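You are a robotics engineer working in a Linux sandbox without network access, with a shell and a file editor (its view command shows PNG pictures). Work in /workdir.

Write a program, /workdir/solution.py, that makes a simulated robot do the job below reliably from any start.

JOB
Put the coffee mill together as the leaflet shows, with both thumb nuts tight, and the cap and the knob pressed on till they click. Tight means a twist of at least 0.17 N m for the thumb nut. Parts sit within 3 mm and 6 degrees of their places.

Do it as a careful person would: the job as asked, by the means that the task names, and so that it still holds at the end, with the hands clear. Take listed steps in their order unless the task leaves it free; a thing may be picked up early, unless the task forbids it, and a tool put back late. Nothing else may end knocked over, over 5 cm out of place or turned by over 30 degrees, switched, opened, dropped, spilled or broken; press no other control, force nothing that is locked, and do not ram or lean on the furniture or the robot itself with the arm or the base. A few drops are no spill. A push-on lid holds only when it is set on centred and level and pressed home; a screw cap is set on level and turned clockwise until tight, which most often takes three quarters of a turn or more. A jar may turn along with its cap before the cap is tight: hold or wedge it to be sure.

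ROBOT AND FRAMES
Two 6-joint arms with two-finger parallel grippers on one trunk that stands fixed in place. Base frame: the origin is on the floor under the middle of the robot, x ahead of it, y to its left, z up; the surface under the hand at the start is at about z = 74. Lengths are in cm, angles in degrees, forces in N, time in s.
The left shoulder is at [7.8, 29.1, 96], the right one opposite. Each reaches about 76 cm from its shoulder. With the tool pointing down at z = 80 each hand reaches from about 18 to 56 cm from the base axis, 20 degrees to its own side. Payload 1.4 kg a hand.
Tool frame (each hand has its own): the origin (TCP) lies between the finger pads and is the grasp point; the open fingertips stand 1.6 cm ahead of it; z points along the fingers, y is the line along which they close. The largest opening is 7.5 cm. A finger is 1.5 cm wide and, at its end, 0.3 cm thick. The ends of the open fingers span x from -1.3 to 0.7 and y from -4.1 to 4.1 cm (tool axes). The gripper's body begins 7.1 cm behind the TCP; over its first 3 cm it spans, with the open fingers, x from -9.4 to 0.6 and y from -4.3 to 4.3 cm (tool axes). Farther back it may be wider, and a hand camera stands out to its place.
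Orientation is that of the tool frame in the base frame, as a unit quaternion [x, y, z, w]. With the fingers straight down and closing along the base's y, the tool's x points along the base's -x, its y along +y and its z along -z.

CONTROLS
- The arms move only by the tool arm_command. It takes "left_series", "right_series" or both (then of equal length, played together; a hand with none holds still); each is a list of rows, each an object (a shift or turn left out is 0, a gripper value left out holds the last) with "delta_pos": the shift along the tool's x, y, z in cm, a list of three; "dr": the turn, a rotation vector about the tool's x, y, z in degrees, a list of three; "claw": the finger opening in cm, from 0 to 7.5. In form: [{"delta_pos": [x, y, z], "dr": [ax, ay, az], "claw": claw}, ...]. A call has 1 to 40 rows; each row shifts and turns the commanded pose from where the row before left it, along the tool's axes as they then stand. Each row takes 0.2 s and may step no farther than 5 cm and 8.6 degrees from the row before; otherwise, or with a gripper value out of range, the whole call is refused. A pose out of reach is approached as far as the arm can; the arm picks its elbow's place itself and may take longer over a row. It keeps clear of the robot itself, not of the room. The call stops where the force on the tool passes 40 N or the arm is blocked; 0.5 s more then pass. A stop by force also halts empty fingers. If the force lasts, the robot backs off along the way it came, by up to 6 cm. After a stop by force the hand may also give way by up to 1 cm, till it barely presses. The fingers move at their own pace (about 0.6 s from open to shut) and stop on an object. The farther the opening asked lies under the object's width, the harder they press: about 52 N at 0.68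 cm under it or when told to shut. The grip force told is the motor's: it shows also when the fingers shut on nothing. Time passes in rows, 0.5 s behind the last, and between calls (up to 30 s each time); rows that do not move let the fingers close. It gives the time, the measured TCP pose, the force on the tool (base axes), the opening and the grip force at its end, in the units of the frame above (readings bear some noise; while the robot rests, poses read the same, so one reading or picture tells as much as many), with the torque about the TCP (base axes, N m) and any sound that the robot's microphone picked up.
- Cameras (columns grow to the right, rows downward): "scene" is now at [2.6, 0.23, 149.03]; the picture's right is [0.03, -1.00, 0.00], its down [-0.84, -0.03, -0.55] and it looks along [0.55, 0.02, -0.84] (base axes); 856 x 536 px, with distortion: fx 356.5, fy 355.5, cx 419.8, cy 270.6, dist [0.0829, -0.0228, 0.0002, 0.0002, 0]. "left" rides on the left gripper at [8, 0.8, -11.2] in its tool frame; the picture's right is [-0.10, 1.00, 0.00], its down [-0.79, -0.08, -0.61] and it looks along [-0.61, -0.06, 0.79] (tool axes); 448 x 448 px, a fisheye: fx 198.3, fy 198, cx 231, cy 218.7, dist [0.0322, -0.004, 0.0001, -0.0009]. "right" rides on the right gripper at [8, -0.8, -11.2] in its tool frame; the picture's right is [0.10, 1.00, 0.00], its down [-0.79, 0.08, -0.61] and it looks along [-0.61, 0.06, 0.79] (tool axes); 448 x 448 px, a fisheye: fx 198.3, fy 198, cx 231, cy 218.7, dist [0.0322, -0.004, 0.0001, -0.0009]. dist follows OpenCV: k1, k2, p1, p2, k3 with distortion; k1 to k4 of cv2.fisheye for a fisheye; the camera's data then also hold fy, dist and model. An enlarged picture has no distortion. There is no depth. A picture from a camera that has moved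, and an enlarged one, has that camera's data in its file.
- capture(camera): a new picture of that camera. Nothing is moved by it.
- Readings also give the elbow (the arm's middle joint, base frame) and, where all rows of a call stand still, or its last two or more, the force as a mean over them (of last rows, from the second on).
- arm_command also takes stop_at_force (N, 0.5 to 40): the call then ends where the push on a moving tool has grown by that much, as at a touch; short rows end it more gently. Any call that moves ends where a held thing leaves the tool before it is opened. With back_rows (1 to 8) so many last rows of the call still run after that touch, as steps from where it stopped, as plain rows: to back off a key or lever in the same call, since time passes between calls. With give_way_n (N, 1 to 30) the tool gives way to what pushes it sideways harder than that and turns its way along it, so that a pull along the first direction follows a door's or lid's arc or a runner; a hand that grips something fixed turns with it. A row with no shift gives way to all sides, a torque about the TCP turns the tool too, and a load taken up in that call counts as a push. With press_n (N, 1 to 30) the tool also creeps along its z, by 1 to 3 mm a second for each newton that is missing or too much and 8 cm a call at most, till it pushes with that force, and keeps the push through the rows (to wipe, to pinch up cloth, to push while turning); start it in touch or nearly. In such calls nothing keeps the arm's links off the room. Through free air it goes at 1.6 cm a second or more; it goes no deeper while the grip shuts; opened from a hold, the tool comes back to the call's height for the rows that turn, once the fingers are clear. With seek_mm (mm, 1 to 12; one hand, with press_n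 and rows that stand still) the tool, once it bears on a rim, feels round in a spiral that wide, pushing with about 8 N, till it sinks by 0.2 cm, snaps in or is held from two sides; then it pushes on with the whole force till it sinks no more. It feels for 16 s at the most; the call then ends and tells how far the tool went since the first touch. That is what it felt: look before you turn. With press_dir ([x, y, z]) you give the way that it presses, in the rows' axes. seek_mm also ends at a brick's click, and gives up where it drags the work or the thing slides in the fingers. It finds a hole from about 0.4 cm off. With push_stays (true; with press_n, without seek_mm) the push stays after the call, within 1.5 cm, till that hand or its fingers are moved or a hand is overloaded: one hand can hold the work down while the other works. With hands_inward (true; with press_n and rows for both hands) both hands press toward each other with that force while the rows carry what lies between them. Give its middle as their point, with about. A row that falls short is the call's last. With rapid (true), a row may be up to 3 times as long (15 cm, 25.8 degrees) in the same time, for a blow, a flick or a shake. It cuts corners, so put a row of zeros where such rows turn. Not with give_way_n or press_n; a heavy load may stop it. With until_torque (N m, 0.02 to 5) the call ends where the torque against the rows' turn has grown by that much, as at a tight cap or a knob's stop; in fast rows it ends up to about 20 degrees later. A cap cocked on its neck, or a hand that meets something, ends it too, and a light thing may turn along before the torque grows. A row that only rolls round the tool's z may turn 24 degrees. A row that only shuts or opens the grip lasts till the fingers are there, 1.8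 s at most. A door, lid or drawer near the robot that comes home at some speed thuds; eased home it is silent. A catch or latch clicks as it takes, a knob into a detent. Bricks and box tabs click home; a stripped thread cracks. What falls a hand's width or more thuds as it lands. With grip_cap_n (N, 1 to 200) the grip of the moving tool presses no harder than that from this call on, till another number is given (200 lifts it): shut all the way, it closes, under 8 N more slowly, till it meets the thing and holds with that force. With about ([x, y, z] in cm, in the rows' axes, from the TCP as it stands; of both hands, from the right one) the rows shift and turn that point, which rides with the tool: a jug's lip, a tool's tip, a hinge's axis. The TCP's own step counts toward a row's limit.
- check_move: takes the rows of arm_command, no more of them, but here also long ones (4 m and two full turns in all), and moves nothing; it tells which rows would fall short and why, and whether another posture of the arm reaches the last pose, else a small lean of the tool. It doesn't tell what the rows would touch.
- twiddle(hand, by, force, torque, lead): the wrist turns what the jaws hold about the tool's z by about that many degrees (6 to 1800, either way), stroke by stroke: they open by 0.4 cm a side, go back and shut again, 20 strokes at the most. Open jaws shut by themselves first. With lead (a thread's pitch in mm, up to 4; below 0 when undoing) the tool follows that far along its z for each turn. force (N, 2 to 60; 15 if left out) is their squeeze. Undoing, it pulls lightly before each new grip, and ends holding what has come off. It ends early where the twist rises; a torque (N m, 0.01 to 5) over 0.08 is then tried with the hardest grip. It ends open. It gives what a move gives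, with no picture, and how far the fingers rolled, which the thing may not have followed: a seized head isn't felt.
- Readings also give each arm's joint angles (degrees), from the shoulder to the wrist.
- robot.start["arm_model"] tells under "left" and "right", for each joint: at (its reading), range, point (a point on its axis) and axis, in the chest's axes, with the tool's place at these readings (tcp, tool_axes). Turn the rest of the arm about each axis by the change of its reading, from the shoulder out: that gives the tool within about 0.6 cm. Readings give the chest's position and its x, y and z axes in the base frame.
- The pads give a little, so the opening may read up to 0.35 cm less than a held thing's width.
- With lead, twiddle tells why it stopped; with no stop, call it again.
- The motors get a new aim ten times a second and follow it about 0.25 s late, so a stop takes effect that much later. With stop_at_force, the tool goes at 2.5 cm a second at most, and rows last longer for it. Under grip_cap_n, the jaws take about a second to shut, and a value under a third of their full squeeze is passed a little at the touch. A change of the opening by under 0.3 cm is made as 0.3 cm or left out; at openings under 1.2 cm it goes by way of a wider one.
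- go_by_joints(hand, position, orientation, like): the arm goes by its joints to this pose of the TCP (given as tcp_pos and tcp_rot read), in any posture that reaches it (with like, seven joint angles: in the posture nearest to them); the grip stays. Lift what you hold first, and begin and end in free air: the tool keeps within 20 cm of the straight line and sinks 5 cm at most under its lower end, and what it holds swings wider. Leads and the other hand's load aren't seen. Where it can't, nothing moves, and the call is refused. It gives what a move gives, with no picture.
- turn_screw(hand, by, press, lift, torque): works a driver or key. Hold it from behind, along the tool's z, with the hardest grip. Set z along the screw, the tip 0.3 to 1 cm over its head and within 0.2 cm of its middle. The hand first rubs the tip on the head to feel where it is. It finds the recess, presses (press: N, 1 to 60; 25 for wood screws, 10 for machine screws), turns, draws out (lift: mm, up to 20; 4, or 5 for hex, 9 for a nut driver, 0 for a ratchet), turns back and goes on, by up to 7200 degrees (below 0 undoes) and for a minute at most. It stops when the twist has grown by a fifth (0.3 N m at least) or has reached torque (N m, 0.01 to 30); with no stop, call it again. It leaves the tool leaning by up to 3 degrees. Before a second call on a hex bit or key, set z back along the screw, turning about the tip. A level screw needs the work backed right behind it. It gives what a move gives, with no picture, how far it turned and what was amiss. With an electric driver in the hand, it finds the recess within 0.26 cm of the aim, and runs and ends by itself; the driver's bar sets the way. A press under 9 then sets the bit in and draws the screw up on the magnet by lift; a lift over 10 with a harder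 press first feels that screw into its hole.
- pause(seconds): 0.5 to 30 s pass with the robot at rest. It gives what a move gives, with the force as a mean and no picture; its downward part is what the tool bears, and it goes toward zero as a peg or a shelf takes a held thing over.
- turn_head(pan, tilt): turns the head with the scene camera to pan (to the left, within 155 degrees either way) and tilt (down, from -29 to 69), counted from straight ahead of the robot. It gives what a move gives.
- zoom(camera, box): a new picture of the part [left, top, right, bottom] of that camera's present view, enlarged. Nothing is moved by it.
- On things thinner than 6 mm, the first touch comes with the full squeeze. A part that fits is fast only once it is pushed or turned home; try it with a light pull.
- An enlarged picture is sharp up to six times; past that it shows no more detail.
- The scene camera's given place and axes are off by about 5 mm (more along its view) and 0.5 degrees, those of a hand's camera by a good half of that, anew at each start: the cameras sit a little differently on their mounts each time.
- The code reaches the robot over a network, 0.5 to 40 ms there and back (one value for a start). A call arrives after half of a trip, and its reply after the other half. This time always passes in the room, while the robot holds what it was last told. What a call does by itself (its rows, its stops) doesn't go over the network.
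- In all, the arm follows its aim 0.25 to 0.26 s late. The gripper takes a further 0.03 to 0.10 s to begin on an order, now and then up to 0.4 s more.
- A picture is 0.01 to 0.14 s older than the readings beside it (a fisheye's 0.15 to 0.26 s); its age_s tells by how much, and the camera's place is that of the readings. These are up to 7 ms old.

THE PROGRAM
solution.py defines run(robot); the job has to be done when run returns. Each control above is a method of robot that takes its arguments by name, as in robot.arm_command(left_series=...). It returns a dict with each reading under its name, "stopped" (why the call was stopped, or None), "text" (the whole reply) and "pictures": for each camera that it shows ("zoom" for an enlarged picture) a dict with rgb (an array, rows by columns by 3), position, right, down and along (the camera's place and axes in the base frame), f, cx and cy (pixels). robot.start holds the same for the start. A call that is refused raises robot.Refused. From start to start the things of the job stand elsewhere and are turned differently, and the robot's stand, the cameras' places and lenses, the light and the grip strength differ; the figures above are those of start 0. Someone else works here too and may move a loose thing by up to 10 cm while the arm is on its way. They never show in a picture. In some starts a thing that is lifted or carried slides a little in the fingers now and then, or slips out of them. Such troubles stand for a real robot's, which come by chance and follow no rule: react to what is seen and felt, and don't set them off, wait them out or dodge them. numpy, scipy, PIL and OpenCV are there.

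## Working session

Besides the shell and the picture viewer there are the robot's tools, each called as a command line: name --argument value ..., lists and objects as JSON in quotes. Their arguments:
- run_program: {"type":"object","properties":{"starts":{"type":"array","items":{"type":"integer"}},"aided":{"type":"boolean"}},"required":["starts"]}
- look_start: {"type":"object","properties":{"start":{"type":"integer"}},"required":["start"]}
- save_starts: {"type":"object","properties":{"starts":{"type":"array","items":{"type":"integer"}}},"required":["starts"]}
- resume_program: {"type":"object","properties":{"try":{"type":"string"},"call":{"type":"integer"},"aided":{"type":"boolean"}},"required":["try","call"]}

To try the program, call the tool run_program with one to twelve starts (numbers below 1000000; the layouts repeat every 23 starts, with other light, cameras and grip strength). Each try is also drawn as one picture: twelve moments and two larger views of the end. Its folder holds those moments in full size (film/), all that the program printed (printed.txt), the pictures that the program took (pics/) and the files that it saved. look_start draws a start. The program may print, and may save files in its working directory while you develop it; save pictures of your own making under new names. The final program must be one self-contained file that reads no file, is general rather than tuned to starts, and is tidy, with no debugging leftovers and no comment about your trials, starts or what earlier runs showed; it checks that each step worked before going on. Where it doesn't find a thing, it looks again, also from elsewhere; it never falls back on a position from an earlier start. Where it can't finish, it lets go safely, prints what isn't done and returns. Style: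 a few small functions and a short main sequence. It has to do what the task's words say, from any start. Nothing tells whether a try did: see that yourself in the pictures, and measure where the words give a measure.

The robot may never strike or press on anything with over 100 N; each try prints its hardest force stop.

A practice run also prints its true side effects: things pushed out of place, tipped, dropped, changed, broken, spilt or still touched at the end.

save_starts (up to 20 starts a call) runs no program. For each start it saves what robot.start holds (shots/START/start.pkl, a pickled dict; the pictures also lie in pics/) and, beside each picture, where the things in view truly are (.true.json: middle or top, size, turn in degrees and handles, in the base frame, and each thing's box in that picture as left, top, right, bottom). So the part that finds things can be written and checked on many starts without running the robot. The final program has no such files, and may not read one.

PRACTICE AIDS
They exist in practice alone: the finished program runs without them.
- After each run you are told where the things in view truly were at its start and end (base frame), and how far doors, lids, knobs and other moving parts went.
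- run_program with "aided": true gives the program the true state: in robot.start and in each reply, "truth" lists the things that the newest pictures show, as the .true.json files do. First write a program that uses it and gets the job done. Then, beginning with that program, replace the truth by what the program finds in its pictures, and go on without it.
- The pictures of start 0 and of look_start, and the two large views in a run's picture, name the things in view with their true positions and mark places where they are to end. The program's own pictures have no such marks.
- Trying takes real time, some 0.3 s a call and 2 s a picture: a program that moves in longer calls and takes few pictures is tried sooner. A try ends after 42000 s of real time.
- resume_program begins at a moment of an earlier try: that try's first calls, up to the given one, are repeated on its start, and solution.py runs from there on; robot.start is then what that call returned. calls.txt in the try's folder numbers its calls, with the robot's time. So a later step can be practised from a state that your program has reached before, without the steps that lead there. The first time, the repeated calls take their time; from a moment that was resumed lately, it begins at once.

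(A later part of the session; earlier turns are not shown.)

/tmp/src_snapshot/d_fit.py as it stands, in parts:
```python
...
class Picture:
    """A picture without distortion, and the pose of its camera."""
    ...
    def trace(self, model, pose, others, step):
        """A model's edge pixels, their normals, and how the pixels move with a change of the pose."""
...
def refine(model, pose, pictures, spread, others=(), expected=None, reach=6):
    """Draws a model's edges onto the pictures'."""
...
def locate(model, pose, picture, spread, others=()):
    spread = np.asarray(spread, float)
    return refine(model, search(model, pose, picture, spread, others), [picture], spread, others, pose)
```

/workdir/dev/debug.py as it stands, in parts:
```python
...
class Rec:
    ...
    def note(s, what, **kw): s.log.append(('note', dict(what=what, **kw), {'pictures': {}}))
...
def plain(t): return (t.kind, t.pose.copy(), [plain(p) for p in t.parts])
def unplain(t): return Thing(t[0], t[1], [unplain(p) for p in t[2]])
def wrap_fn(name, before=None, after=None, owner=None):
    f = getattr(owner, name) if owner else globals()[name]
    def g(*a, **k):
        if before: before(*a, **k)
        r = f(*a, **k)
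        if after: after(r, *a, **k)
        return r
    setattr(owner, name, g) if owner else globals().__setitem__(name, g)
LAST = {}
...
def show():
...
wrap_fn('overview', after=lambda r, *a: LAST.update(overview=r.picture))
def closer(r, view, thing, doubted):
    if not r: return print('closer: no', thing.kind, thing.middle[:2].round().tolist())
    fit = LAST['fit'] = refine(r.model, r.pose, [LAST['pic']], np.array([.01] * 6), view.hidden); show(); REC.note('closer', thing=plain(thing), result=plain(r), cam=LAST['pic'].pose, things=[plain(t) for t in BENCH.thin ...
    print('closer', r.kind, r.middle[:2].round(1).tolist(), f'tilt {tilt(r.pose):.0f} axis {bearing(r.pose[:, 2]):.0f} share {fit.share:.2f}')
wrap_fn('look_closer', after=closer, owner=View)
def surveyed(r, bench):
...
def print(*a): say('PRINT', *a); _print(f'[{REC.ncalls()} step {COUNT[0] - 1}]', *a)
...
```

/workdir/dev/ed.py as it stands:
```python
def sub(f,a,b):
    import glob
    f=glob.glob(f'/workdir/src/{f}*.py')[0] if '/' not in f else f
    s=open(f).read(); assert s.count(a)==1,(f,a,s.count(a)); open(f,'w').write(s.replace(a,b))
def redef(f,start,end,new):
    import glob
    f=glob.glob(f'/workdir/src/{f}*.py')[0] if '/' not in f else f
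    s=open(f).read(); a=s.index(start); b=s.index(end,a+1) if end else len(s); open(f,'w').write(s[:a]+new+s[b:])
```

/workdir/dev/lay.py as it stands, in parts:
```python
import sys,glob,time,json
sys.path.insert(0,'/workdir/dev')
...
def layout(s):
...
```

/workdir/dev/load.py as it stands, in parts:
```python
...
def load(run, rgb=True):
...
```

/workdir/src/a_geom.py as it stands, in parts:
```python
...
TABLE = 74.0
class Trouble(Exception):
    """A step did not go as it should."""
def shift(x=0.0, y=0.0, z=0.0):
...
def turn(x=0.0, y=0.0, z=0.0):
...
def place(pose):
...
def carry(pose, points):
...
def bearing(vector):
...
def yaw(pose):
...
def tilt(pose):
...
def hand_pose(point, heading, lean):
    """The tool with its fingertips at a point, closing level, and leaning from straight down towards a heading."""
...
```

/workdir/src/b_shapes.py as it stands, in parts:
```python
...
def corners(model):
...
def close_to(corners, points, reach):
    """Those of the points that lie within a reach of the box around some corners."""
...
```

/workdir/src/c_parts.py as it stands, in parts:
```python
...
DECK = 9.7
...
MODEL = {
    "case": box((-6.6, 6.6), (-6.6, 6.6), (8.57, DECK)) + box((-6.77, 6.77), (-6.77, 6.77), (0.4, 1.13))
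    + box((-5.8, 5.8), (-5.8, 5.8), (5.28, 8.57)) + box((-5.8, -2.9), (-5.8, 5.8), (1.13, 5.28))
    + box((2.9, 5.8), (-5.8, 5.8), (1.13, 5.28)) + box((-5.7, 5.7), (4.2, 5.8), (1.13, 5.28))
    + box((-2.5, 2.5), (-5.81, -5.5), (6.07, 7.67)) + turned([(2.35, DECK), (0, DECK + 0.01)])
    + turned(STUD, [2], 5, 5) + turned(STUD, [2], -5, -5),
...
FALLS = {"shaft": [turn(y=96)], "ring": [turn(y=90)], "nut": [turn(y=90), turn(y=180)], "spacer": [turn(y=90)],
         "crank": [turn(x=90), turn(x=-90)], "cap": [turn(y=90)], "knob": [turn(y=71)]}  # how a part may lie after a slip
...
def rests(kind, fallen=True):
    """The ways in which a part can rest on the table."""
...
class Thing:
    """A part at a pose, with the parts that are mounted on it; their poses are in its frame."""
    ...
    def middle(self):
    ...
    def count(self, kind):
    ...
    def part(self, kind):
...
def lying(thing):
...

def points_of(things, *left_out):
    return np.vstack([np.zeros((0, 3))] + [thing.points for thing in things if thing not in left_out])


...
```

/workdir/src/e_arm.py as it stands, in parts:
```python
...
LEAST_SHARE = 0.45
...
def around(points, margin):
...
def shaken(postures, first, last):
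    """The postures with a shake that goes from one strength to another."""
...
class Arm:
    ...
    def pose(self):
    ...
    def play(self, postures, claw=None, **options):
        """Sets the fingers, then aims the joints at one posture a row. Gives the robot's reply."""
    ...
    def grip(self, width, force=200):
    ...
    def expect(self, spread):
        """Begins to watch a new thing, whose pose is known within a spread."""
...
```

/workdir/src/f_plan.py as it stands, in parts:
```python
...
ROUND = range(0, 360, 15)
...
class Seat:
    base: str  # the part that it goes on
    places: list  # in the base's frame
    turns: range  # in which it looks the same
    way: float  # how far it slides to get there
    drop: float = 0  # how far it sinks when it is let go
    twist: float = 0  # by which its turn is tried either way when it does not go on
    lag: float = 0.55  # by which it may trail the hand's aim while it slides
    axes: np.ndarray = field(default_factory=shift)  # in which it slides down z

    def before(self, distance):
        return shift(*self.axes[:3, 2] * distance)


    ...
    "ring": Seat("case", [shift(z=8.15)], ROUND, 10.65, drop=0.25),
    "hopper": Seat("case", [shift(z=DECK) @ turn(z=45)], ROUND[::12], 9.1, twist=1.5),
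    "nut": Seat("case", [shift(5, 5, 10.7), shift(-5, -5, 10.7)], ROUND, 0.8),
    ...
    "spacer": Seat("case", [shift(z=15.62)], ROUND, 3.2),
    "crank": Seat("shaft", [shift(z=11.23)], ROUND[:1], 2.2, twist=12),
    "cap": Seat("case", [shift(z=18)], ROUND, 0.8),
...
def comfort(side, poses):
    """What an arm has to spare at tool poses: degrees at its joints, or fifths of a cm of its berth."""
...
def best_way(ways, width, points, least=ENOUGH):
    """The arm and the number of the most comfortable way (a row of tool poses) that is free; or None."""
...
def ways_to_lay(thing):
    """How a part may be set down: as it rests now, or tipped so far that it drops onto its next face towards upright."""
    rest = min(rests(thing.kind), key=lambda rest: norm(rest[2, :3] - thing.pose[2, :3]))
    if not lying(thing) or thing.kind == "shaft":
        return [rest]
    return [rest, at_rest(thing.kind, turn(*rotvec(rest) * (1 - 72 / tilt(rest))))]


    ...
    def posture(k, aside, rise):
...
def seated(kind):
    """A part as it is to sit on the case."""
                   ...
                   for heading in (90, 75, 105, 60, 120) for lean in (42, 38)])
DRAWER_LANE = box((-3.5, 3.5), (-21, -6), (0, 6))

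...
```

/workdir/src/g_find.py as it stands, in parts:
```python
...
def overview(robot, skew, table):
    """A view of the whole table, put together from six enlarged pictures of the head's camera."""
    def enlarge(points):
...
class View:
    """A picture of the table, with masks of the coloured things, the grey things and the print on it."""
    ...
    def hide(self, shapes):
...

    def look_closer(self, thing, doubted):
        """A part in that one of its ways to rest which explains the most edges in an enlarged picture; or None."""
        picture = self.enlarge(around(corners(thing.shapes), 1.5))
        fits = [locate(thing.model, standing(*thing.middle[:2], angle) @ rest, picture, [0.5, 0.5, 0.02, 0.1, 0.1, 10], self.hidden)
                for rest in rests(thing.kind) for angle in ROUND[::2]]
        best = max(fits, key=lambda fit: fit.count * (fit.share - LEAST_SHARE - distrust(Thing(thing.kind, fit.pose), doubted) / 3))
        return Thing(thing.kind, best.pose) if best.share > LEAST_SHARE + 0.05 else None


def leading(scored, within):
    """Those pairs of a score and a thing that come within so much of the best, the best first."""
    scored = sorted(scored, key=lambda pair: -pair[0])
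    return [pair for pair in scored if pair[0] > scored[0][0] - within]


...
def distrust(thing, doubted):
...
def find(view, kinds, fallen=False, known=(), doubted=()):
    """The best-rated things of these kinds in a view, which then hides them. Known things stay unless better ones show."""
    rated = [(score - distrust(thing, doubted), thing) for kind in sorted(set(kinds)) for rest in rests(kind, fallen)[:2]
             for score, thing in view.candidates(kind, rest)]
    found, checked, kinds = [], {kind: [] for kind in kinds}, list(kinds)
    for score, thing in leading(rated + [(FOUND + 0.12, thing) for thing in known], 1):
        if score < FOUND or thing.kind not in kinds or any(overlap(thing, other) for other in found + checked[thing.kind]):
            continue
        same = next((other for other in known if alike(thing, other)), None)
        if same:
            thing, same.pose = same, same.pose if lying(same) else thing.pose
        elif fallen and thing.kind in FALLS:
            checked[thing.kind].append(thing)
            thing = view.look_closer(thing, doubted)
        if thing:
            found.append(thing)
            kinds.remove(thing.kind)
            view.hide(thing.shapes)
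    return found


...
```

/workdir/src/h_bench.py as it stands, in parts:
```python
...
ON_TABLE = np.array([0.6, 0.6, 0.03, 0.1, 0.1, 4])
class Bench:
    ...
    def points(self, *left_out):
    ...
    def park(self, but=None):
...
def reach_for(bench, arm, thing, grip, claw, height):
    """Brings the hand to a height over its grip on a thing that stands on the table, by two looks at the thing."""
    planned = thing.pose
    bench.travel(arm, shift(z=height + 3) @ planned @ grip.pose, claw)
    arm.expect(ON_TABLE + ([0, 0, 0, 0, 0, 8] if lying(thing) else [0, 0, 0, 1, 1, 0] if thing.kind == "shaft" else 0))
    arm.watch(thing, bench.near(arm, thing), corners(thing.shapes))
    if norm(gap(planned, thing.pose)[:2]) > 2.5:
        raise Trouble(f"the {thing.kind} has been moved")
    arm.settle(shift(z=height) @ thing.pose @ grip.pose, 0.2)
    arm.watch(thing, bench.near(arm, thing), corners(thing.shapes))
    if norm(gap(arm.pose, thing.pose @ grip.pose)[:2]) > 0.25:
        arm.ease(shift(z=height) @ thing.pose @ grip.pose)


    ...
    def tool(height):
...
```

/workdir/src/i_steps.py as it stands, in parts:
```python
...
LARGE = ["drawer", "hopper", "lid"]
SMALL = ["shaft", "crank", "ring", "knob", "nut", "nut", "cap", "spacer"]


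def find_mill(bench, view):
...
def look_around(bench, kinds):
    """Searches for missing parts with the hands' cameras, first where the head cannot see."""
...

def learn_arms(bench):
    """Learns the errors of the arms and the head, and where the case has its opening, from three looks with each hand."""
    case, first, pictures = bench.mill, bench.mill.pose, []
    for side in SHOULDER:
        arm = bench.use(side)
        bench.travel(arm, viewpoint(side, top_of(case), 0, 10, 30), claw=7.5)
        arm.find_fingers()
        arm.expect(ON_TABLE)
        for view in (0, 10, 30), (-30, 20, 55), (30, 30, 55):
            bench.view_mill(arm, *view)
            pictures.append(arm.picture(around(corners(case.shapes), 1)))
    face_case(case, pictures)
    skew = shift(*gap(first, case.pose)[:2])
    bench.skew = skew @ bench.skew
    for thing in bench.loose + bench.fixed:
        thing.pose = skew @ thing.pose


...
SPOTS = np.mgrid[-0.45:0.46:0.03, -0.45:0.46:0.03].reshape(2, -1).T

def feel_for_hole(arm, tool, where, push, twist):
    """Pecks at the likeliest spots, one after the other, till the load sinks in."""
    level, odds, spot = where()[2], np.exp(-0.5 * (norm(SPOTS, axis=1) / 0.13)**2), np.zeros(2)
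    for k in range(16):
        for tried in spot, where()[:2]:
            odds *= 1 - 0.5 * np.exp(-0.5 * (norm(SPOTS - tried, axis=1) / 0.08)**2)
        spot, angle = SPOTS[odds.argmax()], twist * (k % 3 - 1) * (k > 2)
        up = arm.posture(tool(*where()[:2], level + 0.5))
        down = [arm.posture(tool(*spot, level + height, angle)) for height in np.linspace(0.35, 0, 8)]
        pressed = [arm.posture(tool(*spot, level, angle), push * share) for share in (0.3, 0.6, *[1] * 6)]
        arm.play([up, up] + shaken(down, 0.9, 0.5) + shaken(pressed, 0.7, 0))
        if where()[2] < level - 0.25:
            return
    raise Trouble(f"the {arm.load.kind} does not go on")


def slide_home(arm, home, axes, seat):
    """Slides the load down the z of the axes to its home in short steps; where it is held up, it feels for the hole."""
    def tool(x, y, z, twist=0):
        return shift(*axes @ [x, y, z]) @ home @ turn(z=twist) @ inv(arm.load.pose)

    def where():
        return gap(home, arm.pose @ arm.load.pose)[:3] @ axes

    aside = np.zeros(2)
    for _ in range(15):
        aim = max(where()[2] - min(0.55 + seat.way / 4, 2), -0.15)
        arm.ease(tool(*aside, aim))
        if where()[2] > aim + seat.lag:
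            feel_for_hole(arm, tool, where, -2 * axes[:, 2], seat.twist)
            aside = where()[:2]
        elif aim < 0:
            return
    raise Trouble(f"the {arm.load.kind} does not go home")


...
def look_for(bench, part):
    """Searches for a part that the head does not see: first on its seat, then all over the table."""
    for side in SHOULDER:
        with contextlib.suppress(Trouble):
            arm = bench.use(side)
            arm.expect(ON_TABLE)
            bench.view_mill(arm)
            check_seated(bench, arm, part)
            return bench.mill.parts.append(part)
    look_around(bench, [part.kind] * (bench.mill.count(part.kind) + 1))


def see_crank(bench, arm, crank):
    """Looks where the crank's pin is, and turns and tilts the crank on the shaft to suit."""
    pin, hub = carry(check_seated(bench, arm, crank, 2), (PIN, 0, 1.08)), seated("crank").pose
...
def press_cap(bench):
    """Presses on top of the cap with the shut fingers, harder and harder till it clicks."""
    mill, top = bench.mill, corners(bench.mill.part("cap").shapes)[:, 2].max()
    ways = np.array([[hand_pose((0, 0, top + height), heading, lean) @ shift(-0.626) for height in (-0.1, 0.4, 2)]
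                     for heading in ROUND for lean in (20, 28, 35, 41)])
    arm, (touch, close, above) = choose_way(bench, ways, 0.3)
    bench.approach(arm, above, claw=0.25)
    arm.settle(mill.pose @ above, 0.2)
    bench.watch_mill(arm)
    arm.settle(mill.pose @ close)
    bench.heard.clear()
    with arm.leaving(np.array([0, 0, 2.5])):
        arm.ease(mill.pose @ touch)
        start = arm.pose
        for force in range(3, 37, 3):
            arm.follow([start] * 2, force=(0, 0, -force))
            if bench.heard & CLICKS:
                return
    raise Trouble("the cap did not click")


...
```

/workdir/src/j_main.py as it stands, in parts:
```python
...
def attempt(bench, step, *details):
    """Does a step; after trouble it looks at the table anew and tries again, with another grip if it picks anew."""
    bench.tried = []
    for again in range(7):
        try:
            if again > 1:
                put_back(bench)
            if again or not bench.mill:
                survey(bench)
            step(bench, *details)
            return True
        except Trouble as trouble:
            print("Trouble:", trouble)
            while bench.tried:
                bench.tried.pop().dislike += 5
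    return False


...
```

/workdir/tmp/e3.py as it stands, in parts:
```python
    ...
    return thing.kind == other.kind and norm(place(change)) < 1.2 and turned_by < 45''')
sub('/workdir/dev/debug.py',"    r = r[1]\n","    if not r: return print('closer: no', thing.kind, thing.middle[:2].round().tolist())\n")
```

```bash
cd /workdir && python - <<'E'
import sys; sys.path.insert(0,'dev')
from ed import *
# cap press
sub('f','''DRAWER_LANE =''','''PRESSES = np.array([[[turn(z=heading) @ hand_pose((-0.25, 0, 1.772 + height), 0, lean) @ shift(-0.626) for height in (-0.1, 0.4, 2)]
                     for heading in ROUND] for lean in (10, 20, 26, 32, 41)])
DRAWER_LANE =''')
redef('i','    mill, top = bench.mill, corners(bench.mill.part("cap")','    arm, (touch, close, above)','''    mill, presses = bench.mill, seated("cap").pose @ PRESSES
    ways = next((ways for ways in presses if best_way(mill.pose @ ways, 0.3, bench.points(mill))), np.vstack(presses))
''')
sub('i','with the shut fingers, harder and harder till it clicks','with the shut fingers as upright as can be, harder and harder till it clicks')
# pecks
sub('f','''    twist: float = 0  # by which its turn is tried either way when it does not go on
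    lag: float = 0.55  # by which it may trail the hand's aim while it slides
''','''    twist: float = 0  # how far it is turned to and fro when it does not go on
    play: float = 1  # in its seat, against that of the close fits
''')
sub('f','twist=1.5','twist=4'); sub('f','twist=12','twist=70'); sub('f','lag=1.1','play=2')
redef('i','def feel_for_hole','def slide_home','''def feel_for_hole(arm, tool, where, push, seat):
    """Pecks at the likeliest spots, one after the other and with more and more twist, till the load sinks in."""
    level, odds, spot = where()[2], np.exp(-0.5 * (norm(SPOTS, axis=1) / 0.13)**2), np.zeros(2)
    for k in range(16):
        for tried in spot, where()[:2]:
            odds *= 1 - 0.5 * np.exp(-0.5 * (norm(SPOTS - tried / seat.play, axis=1) / 0.08)**2)
        spot, twist = SPOTS[odds.argmax()] * seat.play, seat.twist * np.clip(k - 1, 0, 6) / 6
        sweep = [tool(*spot, level, angle * (-1)**k) for angle in np.linspace(0, twist, 3 + int(twist / 4))]
        sweep = [arm.posture(pose, push) for pose in itertools.takewhile(lambda pose: comfort(arm.side, pose) > -2, sweep)]
        up = arm.posture(tool(*where()[:2], level + 0.5))
        down = [arm.posture(tool(*spot, level + height)) for height in np.linspace(0.35, 0, 8)]
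        pressed = [arm.posture(tool(*spot, level), push * share) for share in (0.3, 0.6)]
        arm.play([up, up] + shaken(down, 0.9, 0.5) + shaken(pressed + sweep + sweep[::-1], 0.7, 0))
        if where()[2] < level - 0.25:
            return
    raise Trouble(f"the {arm.load.kind} does not go on")


''')
sub('i','aim + seat.lag:','aim + 0.55 * seat.play:')
sub('i','-2 * axes[:, 2], seat.twist)','-2 * axes[:, 2], seat)')
# first retry
sub('j','if again or not bench.mill:','if (again or not bench.mill) and not any(arm.load for arm in bench.arms.values()):')
sub('j','after trouble it looks at the table anew and tries again, with another grip if it picks anew.','after trouble it tries again: once with the part in hand, then with a new look and another grip.')
E
cat dev/resee.py | head -30; cat tmp/t8.py | head -40
```

```text
"""looks(glob, want): the logged looks of the hands, for refitting offline"""
import sys; sys.path.insert(0,'/workdir/dev')
from lay import *
def unplain(t): return Thing(t[0], t[1], [unplain(p) for p in t[2]])
def looks(pattern, want):
    for d in sorted(glob.glob(f'/workdir/runs/{pattern}/log.pkl')):
        run=d.split('/')[-2]; log,pics=load(run,False); n=0
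        for i,(name,kw,r) in enumerate(log):
            if name not in('note','start'): n+=1
            if name=='note' and kw['what']=='see' and want(kw,run,n):
                p=dict([p for p in pics if p['at']<i][-1]); p['rgb']=np.array(Image.open(p['file']).convert('RGB'))
                thing=unplain(kw['thing']); things=[unplain(t) for t in kw['things']]
                hand=posed(fingers(kw['width'])+PALM,kw['tool'])
                if kw['load'] and kw['who']!='see_load': hand+=posed(unplain(kw['load']).shapes,kw['tool'])
                if kw['who']=='check_seated':
                    m=things[0]; others=Thing('case',m.pose,[q for q in m.parts if not(q.kind==thing.kind and norm(gap(m.pose@q.pose,thing.pose)[:3])<1)]).shapes
                else: others=[s for t in things if not(t.kind==thing.kind and norm(gap(t.pose,thing.pose)[:3])<1) and norm(gap(t.pose,kw['tool'])[:2])<22 for s in t.shapes]
                yield dict(kw,run=run,call=n,data=p,thing=thing,others=others+hand)
def overlay(pic,model,pose,others):
    im=(255*(pic.rgb/255.)**0.7).astype(np.uint8).copy()
    for u in pic.trace(model,pose,others,6)[0]: cv2.circle(im,tuple(np.round(u*16).astype(int)),9,(0,255,0),-1,cv2.LINE_AA,4)
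    return im[::-1,::-1]
def sheet(ims,cols,size,out='/workdir/tmp/m.png'):
    ims=[cv2.resize(np.ascontiguousarray(i),(size,size),interpolation=cv2.INTER_AREA) for i in ims]; ims+=[0*ims[0]]*(-len(ims)%cols)
    Image.fromarray(np.vstack([np.hstack(ims[k:k+cols]) for k in range(0,len(ims),cols)])).save(out)
import sys; sys.path.insert(0,'/workdir/dev')
from resee import *
run='039_start210'
for name,kw,r in pickle.load(open(f'/workdir/runs/{run}/log.pkl','rb')):
    if name=='note' and kw['what']=='overview' and kw['call'] in (388,473):
        rgb=np.array(Image.open(f"/workdir/runs/{run}/o{kw['call']:04d}.png").convert('RGB'))
        pic=Picture(dict(rgb=rgb,f=1000,cx=1010,cy=430),kw['pose']); v=View(pic,lambda p:pic)
        kind='spacer' if kw['call']==388 else 'crank'
        v.hide([s for t in kw['things'] if t[0]!=kind for s in unplain(t).shapes]); t0=time.time()
        for t in find(v,[kind],True): print(t.kind,t.middle.round(1),tilt(t.pose),bearing(t.pose[:,2]),yaw(t.pose),time.time()-t0)
        if kind=='spacer':
            v=View(pic,lambda p:pic); v.hide([s for t in kw['things'] if t[0]!=kind for s in unplain(t).shapes])
            for rest in rests(kind): print([(round(s,2),t.middle[:2].round().tolist()) for s,t in leading(v.candidates(kind,rest),.2)][:8])
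            print([(t[0],place(t[1])[:2].round().tolist()) for t in kw['things']])
            Image.fromarray(rgb[:,300:1700]).save('/workdir/tmp/m.png')
```

```bash
cd /workdir && python - <<'E'
import sys; sys.path.insert(0,'dev')
from ed import *
redef('g','    def look_closer(','def leading(','''    def look_closer(self, kind, spots, spread, doubted, taken=()):
        """The part, at rest near one of the spots and off the points that are taken, that explains the most edges; or None."""
        def evidence(fit):
            thing = Thing(kind, fit.pose)
            clashes = len(close_to(thing.middle[None], np.reshape(taken, (-1, 3)), 0.6))
            return fit.count * (fit.share - LEAST_SHARE - distrust(thing, doubted) / 3 - clashes)

        lays = [turn(z=angle) @ rest for rest in rests(kind) for angle in ROUND[::2]]
        things = [Thing(kind, shift(*spot) @ lay) for spot in spots for lay in lays]
        picture = self.enlarge(around(np.vstack([corners(thing.shapes) for thing in things]), 1.5))
        best = max((locate(MODEL[kind], thing.pose, picture, [spread, spread, 0.02, 0.1, 0.1, 10], self.hidden) for thing in things), key=evidence)
        askew = locate(MODEL[kind], shift(z=0.4) @ best.pose, picture, [0.4, 0.4, 0.2, 7, 7, 4], self.hidden)
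        best = askew if askew.share > max(best.share, LEAST_SHARE) + 0.15 else best
        return Thing(kind, best.pose) if evidence(best) > 0.04 * best.count * len(spots)**0.5 else None


''')
sub('g','''same.pose if lying(same) else thing.pose
        elif fallen and thing.kind in FALLS:''','''same.pose if askew(same) else thing.pose
        elif fallen:''')
sub('g','view.look_closer(thing, doubted)','view.look_closer(thing.kind, [(*place(thing.pose @ inv(rest_of(thing)))[:2], TABLE)], 0.5, doubted)')
sub('g','''        askew = locate(''','''        leaning = locate(''')
sub('g','best = askew if askew.share','best = leaning if leaning.share')
sub('c','''def points_of(''','''def askew(thing):
    return bool(tilt(thing.pose) > 3)


def rest_of(thing):
    return min(rests(thing.kind), key=lambda rest: norm(rest[2, :3] - thing.pose[2, :3]))


def points_of(''')
sub('f','rest = min(rests(thing.kind), key=lambda rest: norm(rest[2, :3] - thing.pose[2, :3]))','rest = rest_of(thing)')
sub('h','''    arm.expect(ON_TABLE + ([0, 0, 0, 0, 0, 8] if lying(thing) else [0, 0, 0, 1, 1, 0] if thing.kind == "shaft" else 0))
''','''    tilting = min(tilt(rest_of(thing) @ inv(planned)) / 3, 3) if thing.kind != "shaft" else 1
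    arm.expect(ON_TABLE + [0, 0, tilting / 15, tilting, tilting, 8 * lying(thing)])
''')
sub('i','''def learn_arms(''','''def look_on_top(bench, kind):
    """Searches for a part that has dropped onto another thing."""
    bench.park()
    view = overview(bench.robot, bench.skew, bench.table)
    view.hide([shape for thing in bench.things for shape in thing.shapes])
    for thing in [thing for thing in bench.things if thing.kind in TOPS]:
        out, height = TOPS[thing.kind]
        spots = carry(thing.pose, [(x, y, height) for x, y in itertools.product((-out, 0, out), repeat=2) if x or y])
        part = view.look_closer(kind, spots, out / 3.5, bench.doubted, thing.points[thing.points[:, 2] > spots[0, 2] + 0.4])
        if part:
            return bench.loose.append(part)
    raise Trouble(f"the {kind} is nowhere to be seen")


def learn_arms(''')
sub('i','''SMALL = ["shaft", "crank", "ring", "knob", "nut", "nut", "cap", "spacer"]
''','''SMALL = ["shaft", "crank", "ring", "knob", "nut", "nut", "cap", "spacer"]
TOPS = {"case": (4.3, DECK), "holder": (1.7, 2), "lid": (2.1, 0.706)}  # how far out and how high a part may rest on them
''')
sub('i','''    look_around(bench, [part.kind] * (bench.mill.count(part.kind) + 1))
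''','''    try:
        look_around(bench, [part.kind] * (bench.mill.count(part.kind) + 1))
    except Trouble:
        look_on_top(bench, part.kind)
''')
sub('i','first on its seat, then all over the table.','on its seat, all over the table, and on the other things.')
redef('/workdir/dev/debug.py','def closer(','wrap_fn(\'look_closer\'','''def closer(r, view, kind, spots, *a):
    if not r: return print('closer: no', kind, np.mean(spots, 0).round().tolist())
    fit = LAST['fit'] = refine(r.model, r.pose, [LAST['pic']], np.array([.01] * 6), view.hidden); show(); REC.note('closer', thing=plain(r), result=plain(r), cam=LAST['pic'].pose, things=[plain(t) for t in BENCH.things])
    print('closer', r.kind, r.middle.round(1).tolist(), f'tilt {tilt(r.pose):.0f} axis {bearing(r.pose[:, 2]):.0f} share {fit.share:.2f}')
''')
E
cat > tmp/t24.py <<'E'
import sys; sys.path.insert(0,'/workdir/dev')
from resee import *
import lay
def view(run,call):
    kw=[kw for name,kw,r in pickle.load(open(f'/workdir/runs/{run}/log.pkl','rb')) if name=='note' and kw['what']=='overview' and kw['call']>=call][0]
    rgb=np.array(Image.open(f"/workdir/runs/{run}/o{kw['call']:04d}.png").convert('RGB'))
    pic=Picture(dict(rgb=rgb,f=1000,cx=1010,cy=430),kw['pose']); return View(pic,lambda p:pic),[unplain(t) for t in kw['things']]
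S=[]; l0=lay.locate
def l(*a):
    f=l0(*a); S.append(f); return f
lay.locate=l
if sys.argv[1]=='a':
    v,th=view('041_start211',185); v.hide([s for t in th if t.kind in('case','holder','leaflet') for s in t.shapes]); t0=time.time()
    for t in find(v,['hopper'],True): print(t.kind,t.middle.round(1),place(t.pose),tilt(t.pose),yaw(t.pose),time.time()-t0,[round(f.share,2) for f in S[-13:]])
else:
    v,th=view('041_start101',290); v.hide([s for t in th for s in t.shapes])
    for kind in sys.argv[2:]:
      for thing in [t for t in th if t.kind in TOPS]:
        out, height = TOPS[thing.kind]; t0=time.time(); S.clear()
        spots = carry(thing.pose, [(x, y, height) for x, y in itertools.product((-out, 0, out), repeat=2) if x or y])
        p = v.look_closer(kind, spots, out / 3.5, [], thing.points[thing.points[:, 2] > spots[0, 2] + 0.4])
        print(kind,thing.kind,p and (p.middle.round(1),round(tilt(p.pose)),[(round(f.share,2),f.count) for f in S if f.pose is p.pose]),round(time.time()-t0),sorted([(round(f.share,2),f.count) for f in S])[-3:],flush=True)
E
(timeout 560 python tmp/t24.py b nut spacer > tmp/o1.txt 2>&1 & (python tmp/t24.py a; timeout 500 python tmp/t24.py b cap knob) > tmp/o2.txt 2>&1; wait); cat tmp/o1.txt tmp/o2.txt | cut -c1-260
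```

```text
nut case (array([ 48.4, -31.8,  84.5]), 90, [(0.8, 8)]) 17 [(0.99, 18), (0.99, 18), (0.99, 18)]
nut lid (array([56.6,  4.9, 75.4]), 0, [(0.79, 40)]) 19 [(0.79, 40), (0.79, 40), (0.82, 40)]
nut holder None 23 [(0.57, 62), (0.57, 65), (0.68, 65)]
spacer case None 9 [(0.85, 10), (0.89, 10), (0.89, 10)]
spacer lid None 10 [(0.47, 36), (0.48, 33), (0.53, 28)]
spacer holder (array([ 34.2, -19.5,  76.9]), 90, [(0.59, 42)]) 12 [(0.58, 42), (0.59, 42), (0.67, 42)]
hopper [ 39.5 -26.6  76.6] [ 39.52 -26.87  74.24] 17.153075057054632 22.832584645122044 9.035460472106934 [0.43, 0.46, 0.45, 0.41, 0.41, 0.43, 0.43, 0.46, 0.45, 0.41, 0.41, 0.43, 0.83]
cap case None 8 [(0.86, 7), (0.86, 7), (0.91, 11)]
cap lid None 9 [(0.51, 18), (0.51, 20), (0.53, 18)]
cap holder None 10 [(0.46, 40), (0.51, 40), (0.51, 40)]
knob case (array([ 45.6, -34.4,  84.8]), 71, [(0.89, 16)]) 17 [(0.75, 18), (0.77, 18), (0.89, 16)]
knob lid None 15 [(0.5, 62), (0.52, 62), (0.52, 62)]
knob holder None 16 [(0.33, 65), (0.34, 65), (0.38, 63)]
```

```bash
cd /workdir && python - <<'E'
import sys; sys.path.insert(0,'dev')
from ed import *
sub('g','''            thing = Thing(kind, fit.pose)
            clashes = len(close_to(thing.middle[None], np.reshape(taken, (-1, 3)), 0.6))
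            return fit.count * (fit.share - LEAST_SHARE - distrust(thing, doubted) / 3 - clashes)
''','''            thing, whole = Thing(kind, fit.pose), len(picture.trace(MODEL[kind], fit.pose, (), 4)[0])
            if fit.count < 0.6 * whole or len(close_to(thing.middle[None], np.reshape(taken, (-1, 3)), 0.6)):
                return 0
            return fit.count * (fit.share - LEAST_SHARE - 0.05 * len(spots)**0.65 - distrust(thing, doubted) / 3)
''')
sub('g','if evidence(best) > 0.04 * best.count * len(spots)**0.5 else None','if evidence(best) > 0 else None')
E
(timeout 560 python tmp/t24.py b nut spacer > tmp/o1.txt 2>&1 & (python tmp/t24.py a; timeout 500 python tmp/t24.py b crank knob) > tmp/o2.txt 2>&1; wait); cat tmp/o1.txt tmp/o2.txt | cut -c1-100; cat tmp/lay2.py; cat tmp/drops2.py
```

```text
nut case None 18 [(0.99, 18), (0.99, 18), (0.99, 18)]
nut lid (array([56.6,  4.9, 75.4]), 0, [(0.79, 40)]) 17 [(0.79, 40), (0.79, 40), (0.82, 40)]
nut holder None 20 [(0.56, 65), (0.57, 62), (0.57, 65)]
spacer case None 8 [(0.85, 10), (0.89, 10), (0.89, 10)]
spacer lid None 9 [(0.47, 36), (0.48, 33), (0.53, 28)]
spacer holder None 11 [(0.58, 42), (0.59, 42), (0.67, 42)]
hopper [ 39.5 -26.6  76.6] [ 39.52 -26.87  74.24] 17.153075057054632 22.832584645122044 11.041642904
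crank case None 33 [(0.49, 39), (0.5, 163), (0.52, 113)]
crank lid None 30 [(0.22, 137), (0.23, 123), (0.27, 127)]
crank holder None 35 [(0.42, 153), (0.42, 162), (0.43, 160)]
knob case None 16 [(0.75, 16), (0.75, 18), (0.89, 16)]
knob lid None 14 [(0.49, 62), (0.5, 62), (0.52, 62)]
knob holder None 13 [(0.33, 65), (0.34, 65), (0.38, 63)]

import os
N = int((re.findall(r'start(\d+)', os.getcwd()) or [0])[0])
if N >= 200:
    SKIP = [6, 8, 14, 15, 16, 17]; RNG = np.random.default_rng(N); TODO = ['nut', 'nut', 'spacer', 'crank', 'cap'] + ['shaft'] * (N % 3 == 0)
    def lay(bench, thing, rest):
        global ways_to_lay
        others = [o for o in bench.things if o is not thing]; w = ways_to_lay; ways_to_lay = lambda t: [rest]
        spots = free_spots(thing, others, bench.table)[0]; ways_to_lay = w
        seg = np.linspace(place(thing.pose), place(bench.mill.pose), 9)[:, :2]
        spots = np.array([s for s in spots if norm(seg - place(s)[:2], axis=1).min() < 12 and bench.table.margin(place(s)[:2]) > 8])
        for s in RNG.permutation(spots)[:900]:
            plan = plan_carry(thing, [[s]], points_of(others), 2)
            if plan:
                pick_up(bench, bench.use(plan[0]), thing, plan[1]); put_down(bench, bench.arms[plan[0]], s); t = bench.loose.pop()
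                print(f"LAID {t.kind} {t.middle[:2].round().tolist()}"); survey(bench); return True
        print('cannot lay', thing.kind)
    def fit2(bench, kind):
        if kind in TODO and not (kind == 'nut' and TODO.count('nut') + bench.mill.count('nut') < 2):
            TODO.remove(kind); thing = [t for t in bench.loose if t.kind == kind][0]
            if lay(bench, thing, at_rest(kind, turn(*rotvec(FALLS[kind][N % 2 if kind == 'crank' else 0]) * (1 if kind == 'shaft' else 0.82)))):
                if kind in ('shaft', ['spacer', 'cap', 'crank', ''][N % 4]): print('RAKE', kind); draw_closer(bench, [t for t in bench.loose if t.kind == kind][0])
                for t in [t for t in bench.loose if t.kind == 'nut' and 'nut' not in TODO and 45 < tilt(t.pose) < 135]: lay(bench, t, at_rest(kind, turn(y=160)))
        fit(bench, kind)
    STEPS = [(n, fit2 if f is fit else f, *a) for n, f, *a in STEPS]

import os
N = int((re.findall(r'start(\d+)', os.getcwd()) or [0])[0])
if N >= 200:
    SKIP = [6, 8]; RNG = np.random.default_rng(N); TODO = {'ring', 'hopper', 'nut', 'lid', 'spacer', 'crank', 'cap', 'knob', 'drawer'} | ({'shaft'} if N % 2 else set())
    _play = Arm.play
    def play(arm, postures, claw=None, **o):
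        if arm.load and arm.load.kind in TODO and sys._getframe(2).f_code.co_name == 'approach':
            kind = arm.load.kind; TODO.remove(kind); k = int(RNG.integers(2, max(3, int(0.85 * (len(postures) - 4))))); P = tool_pose(arm.side, postures[k]) @ arm.load.pose
            arm.hold(None); k0 = max(k - 30, 0); k0 and _play(arm, postures[:k0]); cmd = REC.arm_command
            def slip(**kw): kw[arm.side + '_series'][k - k0]['claw'] = min(arm.width + 1.2, 7.5); return cmd(**kw)
            REC.arm_command = slip; _play(arm, postures[k0:k + 4]); del REC.arm_command; REC.pause(seconds=2)
            tr = [t for t in REC.capture(camera='scene')['truth'] if t['name'].split()[-1].replace('burr', 'ring') == kind]
            raise Trouble(f"TEST DROP {kind} z{P[2, 3] - 74:.0f} {[(np.round(t['centre']).astype(int).tolist(), t.get('tilt')) for t in tr]}")
        return _play(arm, postures, claw, **o)
    Arm.play = play
    _attempt2 = attempt
    def attempt(*a):
        try: return _attempt2(*a) or print('STEP FAILED') or COUNT[0] > 3
        except IndexError: return True
```

```bash
cd /workdir && sed 's/^if N >= 200:/if 200 <= N < 300:/; s/TODO = \[.nut., .nut., .spacer., .crank., .cap.\] + /TODO = /' tmp/lay2.py > tmp/mix.py && sed 's/^if N >= 200:/if N >= 300:/' tmp/drops2.py >> tmp/mix.py && cat >> tmp/mix.py <<'E'
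    _top, LOST = look_on_top, Counter()
    def look_on_top(bench, kind):
        LOST[kind] += 1
        if LOST[kind] > 2: print('GIVE UP', kind); raise IndexError
        _top(bench, kind)
E
python dev/mk.py extra=tmp/mix.py && df -h /workdir | tail -1 && du -sh runs
```

```text
/dev/vda        252G  6.8G   75G   9% /
5.2G	runs
```

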